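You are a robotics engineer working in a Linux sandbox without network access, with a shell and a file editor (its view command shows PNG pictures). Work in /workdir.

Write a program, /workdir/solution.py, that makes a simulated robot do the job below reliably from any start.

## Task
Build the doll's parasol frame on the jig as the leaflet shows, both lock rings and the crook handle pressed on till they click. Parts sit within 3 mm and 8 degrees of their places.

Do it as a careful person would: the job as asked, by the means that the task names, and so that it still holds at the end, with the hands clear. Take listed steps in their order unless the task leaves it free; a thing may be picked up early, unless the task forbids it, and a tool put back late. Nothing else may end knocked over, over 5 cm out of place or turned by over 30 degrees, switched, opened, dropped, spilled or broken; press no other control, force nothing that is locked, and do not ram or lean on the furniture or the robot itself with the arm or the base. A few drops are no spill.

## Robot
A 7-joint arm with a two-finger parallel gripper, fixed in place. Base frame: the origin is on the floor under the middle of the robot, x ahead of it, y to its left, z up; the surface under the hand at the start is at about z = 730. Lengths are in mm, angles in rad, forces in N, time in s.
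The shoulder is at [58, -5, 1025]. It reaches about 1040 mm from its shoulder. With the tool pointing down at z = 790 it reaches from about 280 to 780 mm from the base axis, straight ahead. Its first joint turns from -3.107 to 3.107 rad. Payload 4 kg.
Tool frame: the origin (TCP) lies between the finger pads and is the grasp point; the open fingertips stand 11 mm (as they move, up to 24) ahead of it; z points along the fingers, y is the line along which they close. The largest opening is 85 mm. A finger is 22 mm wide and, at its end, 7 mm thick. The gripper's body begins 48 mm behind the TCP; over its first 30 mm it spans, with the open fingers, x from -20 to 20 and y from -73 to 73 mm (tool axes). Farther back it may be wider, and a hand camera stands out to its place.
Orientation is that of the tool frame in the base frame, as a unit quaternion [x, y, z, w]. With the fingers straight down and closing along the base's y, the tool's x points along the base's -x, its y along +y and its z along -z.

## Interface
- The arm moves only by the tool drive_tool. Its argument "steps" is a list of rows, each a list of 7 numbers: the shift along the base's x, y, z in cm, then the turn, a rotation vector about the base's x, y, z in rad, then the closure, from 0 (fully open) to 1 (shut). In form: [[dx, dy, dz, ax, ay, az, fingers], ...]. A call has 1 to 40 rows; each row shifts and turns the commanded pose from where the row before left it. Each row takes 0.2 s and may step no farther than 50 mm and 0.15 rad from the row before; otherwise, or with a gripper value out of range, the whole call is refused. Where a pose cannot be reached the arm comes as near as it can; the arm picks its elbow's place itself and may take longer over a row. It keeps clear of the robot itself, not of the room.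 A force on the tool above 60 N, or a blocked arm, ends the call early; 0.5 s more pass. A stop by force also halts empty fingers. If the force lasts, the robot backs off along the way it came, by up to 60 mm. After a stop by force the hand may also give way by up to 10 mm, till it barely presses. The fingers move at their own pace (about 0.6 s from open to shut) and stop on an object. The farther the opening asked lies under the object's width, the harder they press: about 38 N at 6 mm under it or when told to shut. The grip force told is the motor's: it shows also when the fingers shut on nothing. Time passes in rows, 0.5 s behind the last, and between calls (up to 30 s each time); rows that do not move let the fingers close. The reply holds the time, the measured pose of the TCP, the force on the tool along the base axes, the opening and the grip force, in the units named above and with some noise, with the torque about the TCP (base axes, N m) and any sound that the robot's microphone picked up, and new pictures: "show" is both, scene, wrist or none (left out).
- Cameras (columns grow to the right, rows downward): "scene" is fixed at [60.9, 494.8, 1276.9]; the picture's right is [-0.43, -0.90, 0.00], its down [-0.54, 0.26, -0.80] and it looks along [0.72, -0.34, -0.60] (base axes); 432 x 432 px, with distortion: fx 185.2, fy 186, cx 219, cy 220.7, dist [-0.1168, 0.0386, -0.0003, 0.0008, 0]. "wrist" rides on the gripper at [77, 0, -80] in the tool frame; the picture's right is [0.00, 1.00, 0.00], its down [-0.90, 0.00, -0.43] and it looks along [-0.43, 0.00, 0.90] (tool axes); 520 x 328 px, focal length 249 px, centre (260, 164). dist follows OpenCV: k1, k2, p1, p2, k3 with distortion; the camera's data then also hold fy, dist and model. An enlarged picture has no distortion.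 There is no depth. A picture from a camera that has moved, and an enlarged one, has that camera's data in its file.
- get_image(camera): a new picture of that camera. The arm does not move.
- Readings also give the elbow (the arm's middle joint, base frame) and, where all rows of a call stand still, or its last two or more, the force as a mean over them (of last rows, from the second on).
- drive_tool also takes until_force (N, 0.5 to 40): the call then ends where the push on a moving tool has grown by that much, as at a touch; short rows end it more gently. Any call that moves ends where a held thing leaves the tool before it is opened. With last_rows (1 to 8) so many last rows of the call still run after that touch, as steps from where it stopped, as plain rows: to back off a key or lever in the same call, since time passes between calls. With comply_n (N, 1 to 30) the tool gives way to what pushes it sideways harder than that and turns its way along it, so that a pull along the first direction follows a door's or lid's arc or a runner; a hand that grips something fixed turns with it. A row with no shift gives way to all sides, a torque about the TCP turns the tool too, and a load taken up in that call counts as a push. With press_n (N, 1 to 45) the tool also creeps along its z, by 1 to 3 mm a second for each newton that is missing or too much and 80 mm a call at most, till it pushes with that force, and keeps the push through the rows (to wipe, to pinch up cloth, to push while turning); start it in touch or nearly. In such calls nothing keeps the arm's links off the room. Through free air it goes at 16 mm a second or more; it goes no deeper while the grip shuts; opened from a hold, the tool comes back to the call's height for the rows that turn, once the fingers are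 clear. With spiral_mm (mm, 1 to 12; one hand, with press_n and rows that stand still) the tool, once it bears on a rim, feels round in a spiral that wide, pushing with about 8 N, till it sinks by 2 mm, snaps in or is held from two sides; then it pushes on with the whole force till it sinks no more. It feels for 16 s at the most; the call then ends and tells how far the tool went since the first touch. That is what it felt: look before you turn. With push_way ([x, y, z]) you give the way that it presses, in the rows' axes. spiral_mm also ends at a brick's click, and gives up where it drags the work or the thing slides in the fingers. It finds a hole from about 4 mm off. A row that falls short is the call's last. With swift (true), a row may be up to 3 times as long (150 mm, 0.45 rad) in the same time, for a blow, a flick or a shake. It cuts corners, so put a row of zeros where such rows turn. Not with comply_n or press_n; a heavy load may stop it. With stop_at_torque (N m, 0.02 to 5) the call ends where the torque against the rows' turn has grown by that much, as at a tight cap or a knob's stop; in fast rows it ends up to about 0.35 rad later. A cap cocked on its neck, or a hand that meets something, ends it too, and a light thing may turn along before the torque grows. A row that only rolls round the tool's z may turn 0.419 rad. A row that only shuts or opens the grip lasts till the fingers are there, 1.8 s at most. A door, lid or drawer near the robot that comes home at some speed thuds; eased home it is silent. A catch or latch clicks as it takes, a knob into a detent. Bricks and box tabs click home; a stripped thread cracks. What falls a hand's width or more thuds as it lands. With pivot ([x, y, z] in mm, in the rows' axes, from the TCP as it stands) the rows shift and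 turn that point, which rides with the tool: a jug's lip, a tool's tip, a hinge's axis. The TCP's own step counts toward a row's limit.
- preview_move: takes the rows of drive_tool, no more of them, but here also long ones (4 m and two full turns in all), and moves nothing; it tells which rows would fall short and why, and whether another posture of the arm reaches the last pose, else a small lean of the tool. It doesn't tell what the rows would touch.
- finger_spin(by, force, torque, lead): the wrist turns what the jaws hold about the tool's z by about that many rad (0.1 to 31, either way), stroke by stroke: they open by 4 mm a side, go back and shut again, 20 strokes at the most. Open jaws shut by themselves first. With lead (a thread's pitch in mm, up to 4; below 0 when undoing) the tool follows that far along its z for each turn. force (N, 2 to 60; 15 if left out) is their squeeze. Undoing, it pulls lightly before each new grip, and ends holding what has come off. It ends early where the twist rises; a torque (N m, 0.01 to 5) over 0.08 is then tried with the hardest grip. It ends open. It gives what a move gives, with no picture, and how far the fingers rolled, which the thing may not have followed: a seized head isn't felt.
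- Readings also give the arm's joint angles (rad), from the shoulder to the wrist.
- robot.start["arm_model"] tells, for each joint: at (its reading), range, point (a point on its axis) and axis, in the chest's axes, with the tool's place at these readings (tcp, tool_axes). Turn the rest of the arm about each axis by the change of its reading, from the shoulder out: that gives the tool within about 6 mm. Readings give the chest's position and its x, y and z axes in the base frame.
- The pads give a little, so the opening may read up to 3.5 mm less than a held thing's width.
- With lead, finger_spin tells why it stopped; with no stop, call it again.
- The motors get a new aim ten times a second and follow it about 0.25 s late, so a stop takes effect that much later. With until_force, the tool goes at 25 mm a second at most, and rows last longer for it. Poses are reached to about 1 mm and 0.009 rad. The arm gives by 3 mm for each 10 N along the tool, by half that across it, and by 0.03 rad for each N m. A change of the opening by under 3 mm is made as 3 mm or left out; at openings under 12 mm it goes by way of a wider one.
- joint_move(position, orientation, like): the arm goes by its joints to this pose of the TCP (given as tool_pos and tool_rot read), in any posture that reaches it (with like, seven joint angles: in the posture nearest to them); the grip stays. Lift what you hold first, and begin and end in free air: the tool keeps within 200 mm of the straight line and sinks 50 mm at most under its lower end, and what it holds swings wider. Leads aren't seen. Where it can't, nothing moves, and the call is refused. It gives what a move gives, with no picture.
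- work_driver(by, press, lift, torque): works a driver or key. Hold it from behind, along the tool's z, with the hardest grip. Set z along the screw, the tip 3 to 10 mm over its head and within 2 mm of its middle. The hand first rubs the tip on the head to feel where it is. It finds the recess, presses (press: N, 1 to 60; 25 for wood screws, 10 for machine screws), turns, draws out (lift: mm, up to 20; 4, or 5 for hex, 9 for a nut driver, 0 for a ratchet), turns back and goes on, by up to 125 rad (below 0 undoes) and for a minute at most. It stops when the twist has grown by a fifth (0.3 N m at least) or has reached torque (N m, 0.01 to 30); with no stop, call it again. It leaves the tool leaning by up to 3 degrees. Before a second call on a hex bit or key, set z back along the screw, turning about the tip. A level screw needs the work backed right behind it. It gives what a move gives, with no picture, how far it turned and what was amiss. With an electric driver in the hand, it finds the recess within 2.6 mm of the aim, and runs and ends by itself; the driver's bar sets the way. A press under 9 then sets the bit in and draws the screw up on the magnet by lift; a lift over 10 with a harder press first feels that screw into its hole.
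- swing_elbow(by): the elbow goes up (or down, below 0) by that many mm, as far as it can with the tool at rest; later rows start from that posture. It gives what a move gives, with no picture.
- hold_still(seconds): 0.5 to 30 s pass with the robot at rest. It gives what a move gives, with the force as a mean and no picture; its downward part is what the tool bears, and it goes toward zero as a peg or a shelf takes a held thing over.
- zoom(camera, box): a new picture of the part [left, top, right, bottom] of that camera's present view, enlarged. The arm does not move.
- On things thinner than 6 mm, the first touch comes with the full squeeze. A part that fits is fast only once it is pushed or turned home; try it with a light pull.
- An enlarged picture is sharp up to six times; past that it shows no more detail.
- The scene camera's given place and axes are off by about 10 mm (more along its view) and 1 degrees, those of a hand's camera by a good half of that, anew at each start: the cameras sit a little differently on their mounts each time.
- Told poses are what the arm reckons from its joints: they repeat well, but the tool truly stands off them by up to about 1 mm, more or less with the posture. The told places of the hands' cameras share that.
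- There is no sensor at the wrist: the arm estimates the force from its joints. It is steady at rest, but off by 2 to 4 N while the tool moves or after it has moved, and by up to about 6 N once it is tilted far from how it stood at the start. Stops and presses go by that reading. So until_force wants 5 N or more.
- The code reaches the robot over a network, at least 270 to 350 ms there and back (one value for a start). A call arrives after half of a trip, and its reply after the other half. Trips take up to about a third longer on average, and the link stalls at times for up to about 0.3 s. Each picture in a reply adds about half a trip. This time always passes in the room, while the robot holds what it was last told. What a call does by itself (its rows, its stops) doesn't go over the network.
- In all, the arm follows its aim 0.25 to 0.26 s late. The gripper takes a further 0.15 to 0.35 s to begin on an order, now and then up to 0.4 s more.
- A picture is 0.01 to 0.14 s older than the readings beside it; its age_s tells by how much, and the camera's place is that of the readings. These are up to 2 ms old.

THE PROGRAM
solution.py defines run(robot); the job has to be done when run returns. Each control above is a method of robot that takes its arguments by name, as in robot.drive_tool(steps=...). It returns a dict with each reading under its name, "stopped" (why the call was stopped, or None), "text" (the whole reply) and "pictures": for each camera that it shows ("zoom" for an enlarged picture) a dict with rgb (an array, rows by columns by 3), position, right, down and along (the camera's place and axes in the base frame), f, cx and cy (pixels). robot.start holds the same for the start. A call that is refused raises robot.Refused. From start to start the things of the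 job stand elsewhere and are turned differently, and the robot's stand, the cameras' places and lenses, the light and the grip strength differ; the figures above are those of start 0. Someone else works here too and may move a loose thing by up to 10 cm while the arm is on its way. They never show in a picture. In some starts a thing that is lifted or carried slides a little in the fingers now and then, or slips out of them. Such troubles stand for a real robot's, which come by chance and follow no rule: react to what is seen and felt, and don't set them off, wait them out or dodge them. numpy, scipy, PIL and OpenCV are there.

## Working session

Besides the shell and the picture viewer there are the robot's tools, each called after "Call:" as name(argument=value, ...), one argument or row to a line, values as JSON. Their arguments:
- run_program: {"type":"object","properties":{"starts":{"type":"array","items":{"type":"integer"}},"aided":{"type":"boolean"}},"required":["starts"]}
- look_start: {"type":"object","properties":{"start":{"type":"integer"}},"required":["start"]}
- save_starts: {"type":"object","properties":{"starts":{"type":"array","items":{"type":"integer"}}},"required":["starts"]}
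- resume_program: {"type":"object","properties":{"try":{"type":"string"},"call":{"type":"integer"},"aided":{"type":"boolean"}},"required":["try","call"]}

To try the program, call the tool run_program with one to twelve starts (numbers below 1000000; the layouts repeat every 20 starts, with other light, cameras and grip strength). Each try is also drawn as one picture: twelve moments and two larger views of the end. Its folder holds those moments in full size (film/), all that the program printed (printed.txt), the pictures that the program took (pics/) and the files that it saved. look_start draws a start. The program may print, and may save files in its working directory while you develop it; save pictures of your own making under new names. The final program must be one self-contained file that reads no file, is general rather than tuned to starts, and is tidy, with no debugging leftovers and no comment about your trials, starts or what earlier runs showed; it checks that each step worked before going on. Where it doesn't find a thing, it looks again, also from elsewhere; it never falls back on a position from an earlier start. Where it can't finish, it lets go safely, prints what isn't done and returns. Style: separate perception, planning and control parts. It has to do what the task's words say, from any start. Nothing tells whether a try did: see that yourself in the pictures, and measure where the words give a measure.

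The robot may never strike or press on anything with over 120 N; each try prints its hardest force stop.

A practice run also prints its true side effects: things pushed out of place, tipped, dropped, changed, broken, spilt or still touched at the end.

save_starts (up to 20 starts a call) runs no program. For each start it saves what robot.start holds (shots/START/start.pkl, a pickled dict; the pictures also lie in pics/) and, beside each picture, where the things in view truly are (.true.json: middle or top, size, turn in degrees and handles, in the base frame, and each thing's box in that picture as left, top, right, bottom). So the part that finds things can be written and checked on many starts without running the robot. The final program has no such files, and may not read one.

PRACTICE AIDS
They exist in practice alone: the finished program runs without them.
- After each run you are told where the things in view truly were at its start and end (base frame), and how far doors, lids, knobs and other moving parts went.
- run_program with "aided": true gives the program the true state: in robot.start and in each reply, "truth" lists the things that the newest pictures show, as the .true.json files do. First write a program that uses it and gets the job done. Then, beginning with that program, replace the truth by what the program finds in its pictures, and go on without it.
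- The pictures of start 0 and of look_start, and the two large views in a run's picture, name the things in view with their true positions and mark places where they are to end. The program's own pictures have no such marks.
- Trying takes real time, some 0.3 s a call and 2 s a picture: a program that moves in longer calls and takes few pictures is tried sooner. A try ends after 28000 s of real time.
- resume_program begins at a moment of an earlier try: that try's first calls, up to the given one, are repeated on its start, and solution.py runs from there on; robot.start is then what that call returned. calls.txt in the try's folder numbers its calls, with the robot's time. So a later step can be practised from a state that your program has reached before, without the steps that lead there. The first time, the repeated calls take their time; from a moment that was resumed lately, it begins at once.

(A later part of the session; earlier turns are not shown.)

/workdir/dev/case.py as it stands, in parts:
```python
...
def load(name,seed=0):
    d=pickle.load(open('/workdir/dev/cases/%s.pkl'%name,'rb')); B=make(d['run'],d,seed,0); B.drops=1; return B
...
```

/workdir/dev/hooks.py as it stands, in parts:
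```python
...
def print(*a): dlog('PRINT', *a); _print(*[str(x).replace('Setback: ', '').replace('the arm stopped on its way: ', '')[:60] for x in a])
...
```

```bash
cd /workdir && cat dev/chk.py; cat dev/hooks.py; tail -25 runs/039_start162/printed.txt | cut -c1-220
```

```text
"""end-state check from the aided truth of the last pictures + summary of setbacks"""
import sys,glob,pickle,re,numpy as np,collections
EXP={'notch':776,'sleeve':799,'runner':832,'cup':896.5,'collar':908.5,'handle':948}
for run in sorted(sum([glob.glob('/workdir/runs/%s*'%a) for a in sys.argv[1:]],[])):
    F=sorted(glob.glob(run+'/v*.pkl')); log=open(run+'/log.txt').read()
    seen={}; bad=[]
    Ts=[pickle.load(open(f,'rb'))['truth'] or [] for f in F[-14:]]
    notch=[t for T in Ts for t in T if t['name'].endswith('notch')]
    if notch:
        c=np.array(notch[-1]['centre'][:2]); yaw=notch[-1]['yaw']
        for T in Ts:
            for t in T:
                k=t['name'].split()[-1]; d=np.array(t['centre'][:2])-c; z=t['centre'][2]; r=np.hypot(*d); b=np.degrees(np.arctan2(d[1],d[0]))
                if k in('rib','stretcher'):
                    slot=round((b-yaw)/60)%6; R,Z,TL=(88.3,778,0) if k=='rib' else (51,801,28)
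                    off=np.hypot(r-R,np.radians((b-yaw+30)%60-30)*r); ang=abs((t['yaw']-b+180)%360-180); tl=min(abs(t['tilt']-TL),abs(180-t['tilt']-TL) if k!='rib' else 999)
                    if r<130: seen[k,slot]=(max(off,abs(z-Z)),max(ang,tl))
                elif k=='ring':
                    if r<30: seen[k,z>800]=(max(r,abs(z-(828.6 if z>800 else 782.6))),min(t['tilt'],180-t['tilt']))
                elif k in EXP:
                    a=t['tilt'] if k not in('sleeve','collar') else min(t['tilt'],180-t['tilt'])
                    if k=='handle': a=max(a,abs((t['yaw']-yaw+30)%60-30)); r=abs(r-18)
                    seen[k,0]=(max(r,abs(z-EXP[k])),a)
    worst=max(seen.items(),key=lambda kv:max(kv[1][0]/3,kv[1][1]/8)) if seen else None
    P=[l[6:] for l in log.split('\n') if l.startswith('PRINT')]
    S=collections.Counter('slip' if 'held thing' in p else p.replace('Setback: ','')[:50] for p in P[:-1])
    t=re.findall(r'#\d+ ([\d.]+)s',log)[-1]
    print(run.split('/')[-1],'%d/20'%len(seen),worst and '%s %.1fmm %.0fdeg'%(worst[0][0],*worst[1]),'snaps',log.count("heard: snap\n"),t,P[-1][:20],dict(S) or '')


# ---------------- dev hooks ----------------
import pickle, time, sys
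np.set_printoptions(precision=2, suppress=True, linewidth=200)
_log = open('log.txt', 'a', buffering=1)
def dlog(*a): _log.write(' '.join(map(str, a)) + '\n')
def D6(a, b): return twist_between(a, b) * [1, 1, 1, 57.3, 57.3, 57.3]
class Spy:
    def __init__(s, robot): s._r = robot; s.n = 0; s.t = 0; s.truth = None
    def __getattr__(s, name):
        f = getattr(s._r, name)
        if name in ('start', 'Refused'): return f
        def g(**kw):
            r = f(**kw); s.n += 1
            s.truth = r.get('truth')
            if 'tool_pos' in r:
                known = ('time', 'tool_pos', 'tool_rot', 'force', 'moment', 'width', 'gripper_force', 'joint angles', 'elbow', 'chest', 'stopped in')
                extra = [l for l in r['text'].split('\n') if l and not l.startswith(known) and not l.startswith(('truth', 'joints allow', 'mean force'))]
                st = kw.get('steps'); s.t = r['time']
                top = ' up%.0f' % (10 * np.cumsum(np.array(st)[:, 2]).max()) if st else ''
                dlog('  #%d %.1fs %s%s%s %s pos %s F %s w %.1f %s %s' % (s.n, r['time'], name, len(st) if st else '', top, {k: v for k, v in kw.items() if k not in ('steps', 'position', 'orientation', 'like')} or '', np.array(r['tool_pos']), np.array(r['force']), r['width'], (r['stopped'] or '').split(';')[0], ' | '.join(extra)[:200]))
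            return r
        return g
_fit = fit; _nfit = [0]
def _name(b):
    if getattr(b, 'kind', None): return b.kind.name.replace(' ', '')
    return {id(f.shape): f.name.replace(' ', '') for f in [*FIXTURES, *KIT]}.get(id(b.shape), 'body')
def _draw(v, bodies, others):
    im = (255 * (v.rgb[..., ::-1] / 255.) ** 0.75).astype(np.uint8).copy()
    for b in bodies:
        pts, px, n = v.edge_samples(b, [*bodies, *others], 4)
        if not len(pts): continue
        w, s = v.steps(px, n, 3); ok = (s * np.exp(-0.5 * w ** 2)).max(1) > 0.3
        for p, o in zip(np.round(px).astype(int), ok): im[p[1], p[0]] = (0, 255, 0) if o else (255, 0, 255)
    return im
def _save(views, bodies, others, caller):
    for k, v in enumerate(views):
        cv2.imwrite('f%03d%s_%s_%s.jpg' % (_nfit[0], 'abcdefghijklmnop'[k] if len(views) > 1 else '', caller, _name(bodies[0])), _draw(v, bodies, [o for o in others if o not in bodies]), [1, 92])
def fit(views, bodies, others=(), *a, **kw):
    caller = sys._getframe(1).f_code.co_name
    before = [b.pose for b in bodies]; out = _fit(views, bodies, others, *a, **kw)
    if caller in ('best_fit', 'judge', 'follow_in_hand'): return out
    _nfit[0] += 1
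    dlog('fit%d %s' % (_nfit[0], caller), *['%s %.2f d %s' % (_name(b), b.score, D6(p, b.pose)) for b, p in zip(bodies, before)])
    if caller == 'sight': dlog('    in hand off grip', D6(inverse(BUILDER[0].grip.pose), bodies[0].pose))
    if kw.get('lens_slack') is not None: dlog('  lens', D6(np.eye(4), views[0].lens.pose), 'told', D6(NOMINAL_MOUNT, views[0].lens.told))
    _save(views, bodies, others, caller)
    return out
_judge = judge; _trials = []
def judge(part, views, others, reach):
    caller = sys._getframe(1).f_code.co_name; before = part.pose
    w = _judge(part, views, others, reach)
    if caller in ('best_trial', 'follow_up'): _trials.append((w, part)); return w
    if caller == 'shows': caller = sys._getframe(2).f_code.co_name
    _nfit[0] += 1
    dlog('fit%d %s %s worth %.2f edge %.2f d %s' % (_nfit[0], caller, _name(part), w, part.score, D6(before, part.pose)))
    if caller != 'review' or w < 0.7: _save(views, [part], others, caller)
    return w
_locate = locate
def locate(kind, views, place, others):
    _trials.clear(); t = time.process_time(); p = _locate(kind, views, place, others); _nfit[0] += 1
    _trials.sort(key=lambda t: -t[0]); b = p or _trials[0][1]
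    dlog('fit%d locate %s %s mid %s up %s cpu %.1f |' % (_nfit[0], kind.name, 'FOUND' if p else 'none', b.middle, b.pose[2, :3], time.process_time() - t), *['%.2f/%.2f/%.0f%s' % (w, t.score, apart(kind, t.pose, b.pose), '*' * (t is p)) for w, t in _trials[:6]])
    _save(views, [b], others, 'locate')
    return p
_follow_up = follow_up
def follow_up(part, view, others):
    _trials.clear(); before = part.pose; ok = _follow_up(part, view, others); _nfit[0] += 1
    dlog('fit%d take %s %s d %s |' % (_nfit[0], _name(part), ok, D6(before, part.pose)), *['%.2f' % w for w, t in _trials])
    _save([view], [part], others, 'take')
    return ok
_polish = polish
def polish(part, views, others):
    _trials.clear(); t = time.process_time(); p = _polish(part, views, others); _nfit[0] += 1
    _trials.sort(key=lambda t: -t[0]); b = p or _trials[0][1]
    dlog('fit%d polish %s %s mid %s up %s moved %.0f cpu %.1f |' % (_nfit[0], part.kind.name, 'FOUND' if p else 'none', b.middle, b.pose[2, :3], apart(b.kind, b.pose, part.pose), time.process_time() - t), *['%.2f/%.2f' % (w, t.score) for w, t in _trials[:1]], 'rival', *['%.2f/%.0f' % (w, apart(b.kind, t.pose, b.pose)) for w, t in _trials if apart(b.kind, t.pose, b.pose) > 3][:2])
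    _save(views, [b], others, 'polish')
    return p
_best_fit = best_fit
def best_fit(views, body, poses, others, reach):
    caller = sys._getframe(1).f_code.co_name
    T = _best_fit(views, body, poses, others, reach)
    dlog('  best %s %s %.2f d %s |' % (caller, _name(body), body.score, D6(poses[len(poses) // 2 if len(poses) > 9 else 0], body.pose)), *['%.2f' % t.score for t in T[:6]])
    return T
_picture = Arm.picture; _npic = [0]
def _pic(self, *a, **kw):
    aim = self.aim; v = _picture(self, *a, **kw); _npic[0] += 1
    dlog('  pic%d #%d zoom %.1f view-aim %s q %s' % (_npic[0], self.robot.n, v.focal / 249.1, v.tool[:3, 3] - aim[:3, 3], self.joints))
    B = BUILDER[0]; done = {id(p): LEAFLET_STEPS.index(s) for s, p in B.done.items()}
    state = [(_name(b), b.pose, b.in_hand, done.get(id(b))) for b in [*B.fixtures.values(), *B.parts]]
    cam = v.tool @ v.mount; L = self.lens
    pickle.dump(dict(png=cv2.imencode('.png', v.rgb)[1], f=v.focal, cx=v.centre[0], cy=v.centre[1], position=cam[:3, 3], right=cam[:3, 0], down=cam[:3, 1], along=cam[:3, 2], width=self.opening, lens=(L.pose, np.median(L.told_places, 0), None), state=state, call=self.robot.n, truth=self.robot.truth, grip=B.grip and (B.grip.pose, B.grip.width, B.grip.play), asked=self.asked_opening), open('v%03d.pkl' % _npic[0], 'wb'))
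    return v
Arm.picture = _pic
BUILDER = [None]
_init = Builder.__init__
def _binit(self, arm):
    BUILDER[0] = self; arm.robot = Spy(arm.robot); _init(self, arm)
Builder.__init__ = _binit
def _wrap(cls, name, describe):
    f = getattr(cls, name)
    def g(self, *a, **kw):
        t = time.process_time(); d = describe(self, *a, **kw)
        if d is not None: dlog('>> %s %s' % (name, d))
        try: r = f(self, *a, **kw)
        except Exception as e:
            if not hasattr(e, 'told'): e.told = dlog('!! %s: %s' % (name, e if isinstance(e, (Setback, Impasse)) else __import__('traceback').format_exc()))
            raise
        if name in ('lower', 'press'): dlog('<< %s ended %.1f %s' % (name, r, self.arm.clicked))
        if name == 'advance' and d: dlog('<< advance cpu %.1f' % (time.process_time() - t))
        return r
    setattr(cls, name, g)
def _grip(g): return 'w %.1f at %s z %s cost %.1f%s' % (g.width, g.pose[:3, 3].round(), g.pose[:3, 2], g.cost, ' askew' * bool(g.settled))
_wrap(Builder, 'advance', lambda s: '========== %d %s' % (LEAFLET_STEPS.index(s.left[0]), s.left[0].kind.name) if s.left else None)
_wrap(Builder, 'take', lambda s, p, w, **k: '%s at %s up %s %s waycost %.1f%s' % (p.kind.name, p.middle.round(), p.pose[2, :3], _grip(w.grip), w.cost, ' EXIT %s' % w.exit[1].round() if len(w.exit) > 1 else ''))
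for _n in ('set_down', 'recover', 'overview', 'inspect', 'let_go', 'track_jig', 'recheck', 'drag', 'turn_over'): _wrap(Builder, _n, lambda s, *a, **k: '')
for _n in ('lower', 'press', 'put'): _wrap(Builder, _n, lambda s, *a, **k: None)
_wrap(Builder, 'release', lambda s, t, p: 'at %s up %s tool z %s' % (p[:3, 3].round(), p[2, :3], t[:3, 2]))
_wrap(Builder, 'identify', lambda s, k, p: '%s %s' % (k.name, p.round().tolist()))
_wrap(Builder, 'forget', lambda s, p: '%s %s' % (p.kind.name, p.middle.round()))
_print = print
def print(*a): dlog('PRINT', *a); _print(*[str(x).replace('Setback: ', '').replace('the arm stopped on its way: ', '')[:60] for x in a])
_wrap(Builder, 'stand_clear', lambda s: 'peak MB %d cpu %.0f' % (__import__('resource').getrusage(0).ru_maxrss / 1024, time.process_time()))
The frame is built.
```

```bash
cd /workdir && ls -d runs/039* ; ls runs/039_start162 | grep -v -E '^(v|f)[0-9]' | head -20; ls runs/039_start162/film
```

```text
runs/039_start161
runs/039_start162
runs/039_start163
runs/039_start165
runs/039_start169
runs/039_start174
runs/039_start177
calls.txt
film
film.png
log.txt
pics
printed.txt
solution.py
00_0s.png
01_29s.png
02_82s.png
03_127s.png
04_162s.png
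05_212s.png
06_298s.png
07_370s.png
08_471s.png
09_583s.png
10_811s.png
11_916s.png
```

```bash
cd /workdir && python3 - <<'E'
import glob,pickle
F=sorted(glob.glob('runs/039_start162/v*.pkl'))
for f in F[-14:]:
    d=pickle.load(open(f,'rb'))
    for t in d['truth'] or []:
        if 'handle' in t['name'] or t['name'].endswith('notch'): print(f[-8:],t['name'],t['centre'],t['yaw'],t['tilt'])
E
tail -45 runs/039_start162/log.txt | cut -c1-170
```

```text
v080.pkl short black notch [552.0, 170.0, 776.0] 31.0 0
v080.pkl crook handle [649.0, -166.0, 774.0] -86.0 4
v081.pkl short black notch [552.0, 170.0, 776.0] 31.0 0
v081.pkl crook handle [649.0, -166.0, 774.0] -86.0 4
v082.pkl short black notch [552.0, 170.0, 776.0] 31.0 0
v082.pkl crook handle [649.0, -166.0, 774.0] -86.0 4
v083.pkl short black notch [552.0, 170.0, 776.0] 31.0 0
v083.pkl crook handle [649.0, -166.0, 774.0] -86.0 4
v084.pkl short black notch [552.0, 170.0, 776.0] 31.0 0
v084.pkl crook handle [649.0, -166.0, 774.0] -86.0 4
v085.pkl short black notch [552.0, 170.0, 776.0] 31.0 0
v085.pkl crook handle [649.0, -166.0, 774.0] -86.0 4
v086.pkl short black notch [552.0, 170.0, 776.0] 31.0 0
v086.pkl crook handle [649.0, -166.0, 774.0] -86.0 4
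v087.pkl short black notch [552.0, 170.0, 776.0] 31.0 0
v087.pkl crook handle [552.0, 152.0, 984.0] -90.0 0
v088.pkl short black notch [552.0, 170.0, 776.0] 31.0 0
v088.pkl crook handle [552.0, 152.0, 949.0] -92.0 0
v089.pkl short black notch [552.0, 170.0, 776.0] 31.0 0
v090.pkl short black notch [552.0, 170.0, 776.0] 31.0 0
v091.pkl short black notch [552.0, 170.0, 776.0] 31.0 0
v092.pkl short black notch [552.0, 170.0, 776.0] 31.0 0
v092.pkl crook handle [552.0, 151.0, 984.0] -90.0 0
v093.pkl short black notch [552.0, 170.0, 776.0] 31.0 0
<< lower ended 0.9 False
  #370 867.6s drive_tool10 up-1 {'until_force': 27} pos [551.7 166.  965.6] F [-2.8 -3.1 19.5] w 13.2  
  #371 869.2s drive_tool4 up12  pos [551.2 166.  967.8] F [ 0.1 -0.8  0.4] w 13.2  
  #372 872.4s drive_tool12 up-1 {'until_force': 34} pos [551.7 166.6 962. ] F [-3.3 -1.9 18.4] w 13.2  
  #373 874.0s drive_tool4 up14  pos [551.2 166.5 963.6] F [ 1.2 -0.8  1.4] w 13.2  
  #374 877.0s drive_tool11 up-1 {'until_force': 40} pos [551.7 166.5 958.1] F [-2.8 -2.  18.1] w 13.5  
  #375 878.6s drive_tool4 up12  pos [551.1 166.9 960.2] F [-0.4 -3.1  1.6] w 13.5  
<< press ended 0.0 False
>> release at [552. 170. 914.] up [0. 0. 1.] tool z [ 0.01  0.   -1.  ]
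  #376 879.6s drive_tool1 up0  pos [551.1 166.9 960.2] F [-0.6 -3.   1.7] w 13.5  
  #377 881.0s drive_tool1 up0  pos [551.1 166.9 960.1] F [-0.5 -2.6  1.5] w 25.2  
  #378 882.9s drive_tool5 up38  pos [550.5 167.  998.3] F [ 0.1 -0.3 -1.2] w 25.2  
  pic90 #379 zoom 3.1 view-aim [-0.54  0.23  0.33] q [ 0.22  0.54 -0.17  1.3   0.09  1.3   1.17]
fit95 check_place crookhandle worth 0.76 edge 0.63 d [-1.11  0.33  0.46  0.1   0.74 -0.72]
>> take crook handle at [552. 152. 946.] up [0. 0. 1.] w 13.0 at [ 4.  0. 58.] z [ 0. -0. -1.] cost -0.3 waycost 0.1
  #380 884.8s drive_tool2 up12  pos [ 551.8  165.8 1009.6] F [-1.4 -1.6  0.2] w 25.2  
  pic91 #381 zoom 3.2 view-aim [-0.23 -0.12 -0.32] q [ 0.23  0.54 -0.17  1.26  0.09  1.35  1.17]
fit96 take crookhandle True d [-0.95 -0.14  0.2   0.12  0.57 -0.73] | 0.78
  #382 886.5s drive_tool2 up0  pos [ 551.5  166.2 1010.6] F [-1.2  0.1 -0.9] w 25.2  
  #383 889.1s drive_tool9 up-5 {'until_force': 8.0} pos [551.  166.8 972.2] F [0.  1.3 3.3] w 25.2  
  #384 890.5s drive_tool1 up0  pos [551.1 166.8 972.6] F [0.  1.2 3.4] w 13.2  
  #385 892.5s drive_tool6 up38  pos [ 551.5  166.5 1010.8] F [-0.9 -1.3  0.3] w 13.2  
  #386 893.8s drive_tool2 up-1  pos [ 551.8  165.3 1008.1] F [-2.2 -0.5  3.7] w 13.2  
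  pic92 #387 zoom 2.4 view-aim [ 0.   -0.3   0.57] q [ 0.22  0.54 -0.18  1.26  0.09  1.35  1.18]
  best follow_in_hand crookhandle 0.67 d [ 1.36  0.34 -0.97 -0.47 -0.83 -0.85] | 0.62 0.63 0.66 0.67 0.64
fit97 sight crookhandle 0.66 d [ 1.12  0.32 -0.73 -0.5  -0.68 -0.86] jig 0.65 d [-0.15 -0.39  0.15  0.    0.    0.  ]
    in hand off grip [ 1.12  0.32 -0.73 -0.5  -0.68 -0.86]
  #388 895.7s drive_tool2 up0  pos [ 551.   166.5 1008.9] F [-0.7 -0.3  2.1] w 13.2  
  #389 899.5s drive_tool15 up-5 {'until_force': 8.0} pos [550.9 166.7 972.9] F [0.1 0.2 5.6] w 13.2  
<< lower ended 0.4 False
  #390 902.3s drive_tool10 up-1 {'until_force': 27} pos [551.4 166.9 967.2] F [-1.8 -1.3 20.4] w 13.2  
  #391 903.9s drive_tool4 up13  pos [551.2 167.2 970.1] F [-1.1 -1.1  0.6] w 13.2  
  #392 907.1s drive_tool12 up-1 {'until_force': 34} pos [551.2 166.9 963.4] F [-3.1 -0.5 20.3] w 13.2  heard: snap
  #393 908.8s drive_tool4 up14  pos [551.2 166.9 963.2] F [ 2.3  0.7 -1.6] w 13.2  
<< press ended 1.0 True
>> release at [552. 170. 914.] up [0. 0. 1.] tool z [ 0.02  0.02 -1.  ]
  #394 909.8s drive_tool1 up0  pos [551.2 166.9 963.2] F [ 2.1  0.6 -1.5] w 13.2  
  #395 911.6s drive_tool1 up0  pos [551.3 166.9 963.2] F [-0.8  1.2  2.3] w 25.2  
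  #396 913.4s drive_tool5 up38  pos [ 550.4  167.8 1004.4] F [-1.1 -2.1 -1.1] w 25.2  
  pic93 #397 zoom 3.2 view-aim [-0.1   0.52  0.75] q [ 0.2   0.52 -0.2   1.31  0.09  1.29  1.19]
fit98 check_place crookhandle worth 0.76 edge 0.63 d [ 0.56  0.49 -1.76 -0.04 -0.37  0.1 ]
<< advance cpu 1.0
>> stand_clear peak MB 405 cpu 86
  #398 915.4s drive_tool3 up60  pos [ 550.1  167.5 1064.4] F [-0.1 -2.2  2.4] w 25.2  
PRINT The frame is built.
```

View /workdir/runs/039_start162/film.png

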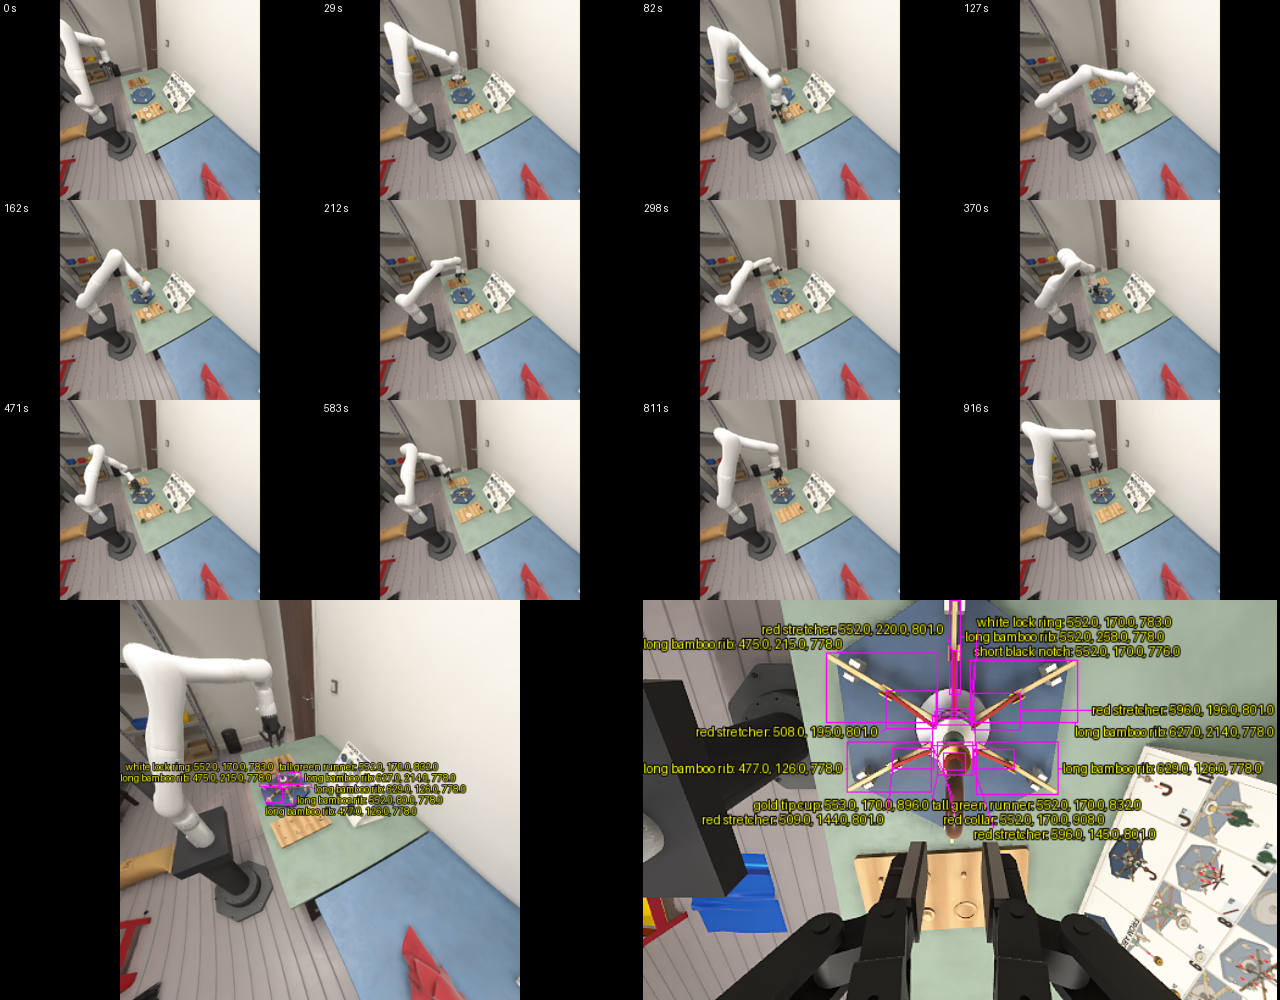

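```bash
cd /workdir && cat src/00_geometry.py
```

```text
"""Builds the doll's parasol frame on its jig.

The file has five parts: geometry, models of the things, perception, planning and control;
the job at its end puts them together. Lengths are in mm, angles in rad, forces in N.
Poses are 4 x 4 matrices in the base frame unless their name says otherwise.
"""
import contextlib
import functools
import itertools
import re
from dataclasses import dataclass, field, replace

import cv2
import numpy as np
from scipy.ndimage import map_coordinates
from scipy.spatial import ConvexHull, KDTree
from scipy.spatial.distance import cdist
from scipy.spatial.transform import Rotation

# ======================================================================================
# Geometry
# ======================================================================================

DEG = np.pi / 180
SIXTH = np.pi / 3
UP = np.array([0.0, 0.0, 1.0])


def shift(x=0.0, y=0.0, z=0.0):
    pose = np.eye(4)
    pose[:3, 3] = x, y, z
    return pose


def turn(vector):
    pose = np.eye(4)
    pose[:3, :3] = cv2.Rodrigues(np.asarray(vector, float))[0]
    return pose


def turn_x(angle):
    return turn([angle, 0, 0])


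def turn_y(angle):
    return turn([0, angle, 0])


def turn_z(angle):
    return turn([0, 0, angle])


def inverse(pose):
    result = np.eye(4)
    result[:3, :3] = pose[:3, :3].T
    result[:3, 3] = -pose[:3, :3].T @ pose[:3, 3]
    return result


def apply(pose, points):
    return np.asarray(points, float) @ pose[:3, :3].T + pose[:3, 3]


def rotation_vector(matrix):
    return cv2.Rodrigues(matrix[:3, :3])[0].ravel()


def nudged(pose, twist):
    """The pose moved along and turned about its own axes."""
    return pose @ shift(*twist[:3]) @ turn(twist[3:])


def twist_between(start, end):
    step = inverse(start) @ end
    return np.r_[step[:3, 3], rotation_vector(step)]


def gap(first, second):
    """Distance and angle between two poses."""
    twist = twist_between(first, second)
    return norm(twist[:3]), norm(twist[3:])


def raised(pose, height):
    return shift(z=height) @ pose


def norm(vectors):
    return np.linalg.norm(vectors, axis=-1)


def unit(vectors):
    return vectors / np.maximum(norm(vectors), 1e-9)[..., None]


def between(points, low, high):
    return points[np.all((points > low) & (points < high), 1)]


def wrap(angle, period=2 * np.pi):
    return (angle + period / 2) % period - period / 2


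def bearing(vector):
    return np.arctan2(vector[1], vector[0])


def heading(angle):
    return np.array([np.cos(angle), np.sin(angle), 0.0])


def yaw_of(pose):
    return bearing(pose[:3, 0])


def tilt_of(pose):
    return np.arccos(np.clip(pose[2, 2], -1, 1))


def level_pose(place, yaw):
    return shift(*place) @ turn_z(yaw)


def swing(start, end):
    """The shortest turn that takes one direction to another."""
    axis = np.cross(start, end)
    if norm(axis) < 1e-9:
        axis = 1e-12 * np.cross(start, [0.6, 0.64, 0.48])
    return turn(axis / norm(axis) * np.arctan2(norm(axis), start @ end))


def circle(radius, z=0.0, count=48, phase=0.0):
    angles = phase + np.arange(count) * 2 * np.pi / count
    return np.c_[radius * np.cos(angles), radius * np.sin(angles), np.full(count, z)]


def rounded(corners, radius, steps=4):
    """A convex counter-clockwise outline with its corners rounded."""
    corners, outline = np.asarray(corners, float), []
    for before, corner, after in zip(np.roll(corners, 1, 0), corners, np.roll(corners, -1, 0)):
        first = bearing(corner - before) - np.pi / 2
        sweep = wrap(bearing(after - corner) - np.pi / 2 - first)
        centre = corner - heading(first + sweep / 2)[:2] * radius / np.cos(sweep / 2)
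        outline += [centre + radius * heading(first + sweep * k / steps)[:2] for k in range(steps + 1)]
    return np.array(outline)


def rectangle(half_x, half_y):
    return np.array([[half_x, -half_y], [half_x, half_y], [-half_x, half_y], [-half_x, -half_y]], float)


def zero_line(grid, values):
    """The segments along which a value, given at the points of a grid, is zero."""
    both = np.dstack([grid, values + 1e-9])
    starts = np.stack([both[:-1, :-1], both[:-1, 1:], both[1:, 1:], both[1:, :-1]], 2).reshape(-1, 4, 4)
    ends = np.roll(starts, -1, 1)
    crossed = starts[..., 3] * ends[..., 3] < 0
    starts, ends = starts[crossed], ends[crossed]
    return (starts + (ends - starts) * starts[:, 3:] / (starts[:, 3:] - ends[:, 3:]))[:, :3].reshape(-1, 2, 3)


class Shape:
    """A rigid thing: its sharp edges, its round sides and the convex solids that fill it."""

    def __init__(self):
        self.edges = np.zeros((0, 2, 3))
        self.barrels = np.zeros((0, 8))
        self.bends = []
        self.solids = []

    def loop(self, points):
        self.edges = np.concatenate([self.edges, np.stack([points, np.roll(points, -1, 0)], 1)])
        return self

    def solid(self, points, edges=True):
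        """Adds the convex hull of the points."""
        points = np.asarray(points, float)
        hull = ConvexHull(points)
        _, distinct = np.unique(np.round(hull.equations, 3) + 0.0, axis=0, return_index=True)
        self.solids.append((hull.equations[distinct], points[hull.vertices]))
        if edges:
            pairs = {tuple(sorted(np.delete(face, k)))
                     for face, plane, neighbours in zip(hull.simplices, hull.equations, hull.neighbors)
                     for k, other in enumerate(neighbours) if plane[:3] @ hull.equations[other, :3] < 0.93}
            self.edges = np.concatenate([self.edges, points[np.array(sorted(pairs))]])
        return self

    def prism(self, outline, bottom, top, edges=True):
        return self.solid([[x, y, z] for z in (bottom, top) for x, y in np.asarray(outline)[:, :2]], edges)

    def box(self, xs, ys, zs, edges=True):
        return self.solid(list(itertools.product(xs, ys, zs)), edges)

    def barrel(self, start, end, radius, end_radius=None):
        """Adds a round side, whose outline depends on where it is seen from."""
        row = np.r_[start, end, radius, radius if end_radius is None else end_radius]
        self.barrels = np.vstack([self.barrels, row])
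        return self

    def bend(self, sections, radius):
        """Adds a bent tube through the origins of these poses, along their z axes."""
        rings = np.array([apply(pose, circle(radius, 0, 24)[np.arange(25) % 24]) for pose in sections])
        self.bends.append((rings, np.array(sections)[:, None, :3, 3]))
        for start, end in zip(sections[::2], sections[2::2]):
            self.solid(np.vstack([apply(pose, circle(radius - 0.2, 0, 8)) for pose in (start, end)]), False)
        return self

    def turned(self, profile, bore=()):
        """Adds a body of revolution about z; profile and bore list (radius, z) from below."""
        for radius, z in (*profile, *bore):
            self.loop(circle(radius, z))
        for (r0, z0), (r1, z1) in zip(profile, profile[1:]):
            if z1 - z0 > 2:
                self.barrel([0, 0, z0], [0, 0, z1], r0, r1)
        if not bore:
            return self.solid(np.vstack([circle(r, z, 12) for r, z in profile]), False)
        for k in range(8):
            ring = [circle(r, z, 16)[[2 * k, 2 * k + 1, (2 * k + 2) % 16]] for r, z in profile]
            ring += [circle(r / np.cos(np.pi / 8), z, 8)[[k, (k + 1) % 8]] for r, z in bore]
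            self.solid(np.vstack(ring), False)
        return self

    def add(self, other, pose):
        self.edges = np.concatenate([self.edges, apply(pose, other.edges)])
        ends = [apply(pose, other.barrels[:, k:k + 3]) for k in (0, 3)]
        self.barrels = np.vstack([self.barrels, np.c_[ends[0], ends[1], other.barrels[:, 6:]]])
        self.bends += [(apply(pose, rings), apply(pose, spine)) for rings, spine in other.bends]
        self.solids += [(planes @ inverse(pose), apply(pose, corners)) for planes, corners in other.solids]
        return self

    def outline(self, eye):
        """All edges, with the sides of the barrels and the bends as they are seen from the eye."""
        start, end, radii = self.barrels[:, :3], self.barrels[:, 3:6], self.barrels[:, 6:]
        axis = unit(end - start)
        towards = eye - start
        towards = towards - axis * np.sum(towards * axis, 1, keepdims=True)
        cosine = np.minimum(radii[:, 0] / np.maximum(norm(towards), 1e-6), 1)[:, None]
        front, side = unit(towards) * cosine, np.cross(axis, unit(towards)) * np.sqrt(1 - cosine ** 2)
        sides = [np.stack([start + out * radii[:, :1], end + out * radii[:, 1:]], 1)
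                 for out in (front + side, front - side)]
        contours = [zero_line(rings, np.sum((rings - spine) * (eye - rings), 2)) for rings, spine in self.bends]
        return np.concatenate([self.edges, *sides, *contours])

    def corners(self):
        return np.vstack([corners for _, corners in self.solids])

    def spheres(self):
        """Middles and radii of spheres round the solids."""
        middles = np.array([(corners.min(0) + corners.max(0)) / 2 for _, corners in self.solids])
        return middles, np.array([norm(corners - middle).max() for (_, corners), middle in zip(self.solids, middles)])

    def hides(self, points, eye, margin=-0.12):
        """Which of the points this shape, grown by the margin, hides from the eye."""
        hidden = np.zeros(len(points), bool)
        if not self.solids or not len(points):
            return hidden
        rays = eye - points
        middles, radii = self.spheres
        offsets = middles[:, None] - points
        along = np.clip(np.sum(offsets * rays, 2) / np.sum(rays * rays, 1), 0, 1)
        near = norm(offsets - along[..., None] * rays) < radii[:, None] + max(margin, 0)
        for k in np.flatnonzero(near.any(1)):
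            which = np.flatnonzero(near[k] & ~hidden)
            planes = self.solids[k][0]
            height = points[which] @ planes[:, :3].T + planes[:, 3] - margin
            rate = rays[which] @ planes[:, :3].T
            crossing = -height / np.where(np.abs(rate) < 1e-9, 1e-9, rate)
            enter = np.where(rate <= -1e-9, crossing, 0).max(1, initial=0)
            leave = np.where(rate > -1e-9, crossing, 1).min(1, initial=1)
            hidden[which] = enter < leave
        return hidden

    def clearance(self, points, limit):
        """For each point, a lower bound of its distance from the shape, up to the limit."""
        result = np.full(len(points), float(limit))
        middles, radii = self.spheres
        near = cdist(middles, points) < radii[:, None] + limit
        for k in np.flatnonzero(near.any(1)):
            planes, which = self.solids[k][0], np.flatnonzero(near[k])
            result[which] = np.minimum(result[which], (points[which] @ planes[:, :3].T + planes[:, 3]).max(1))
        return result
```

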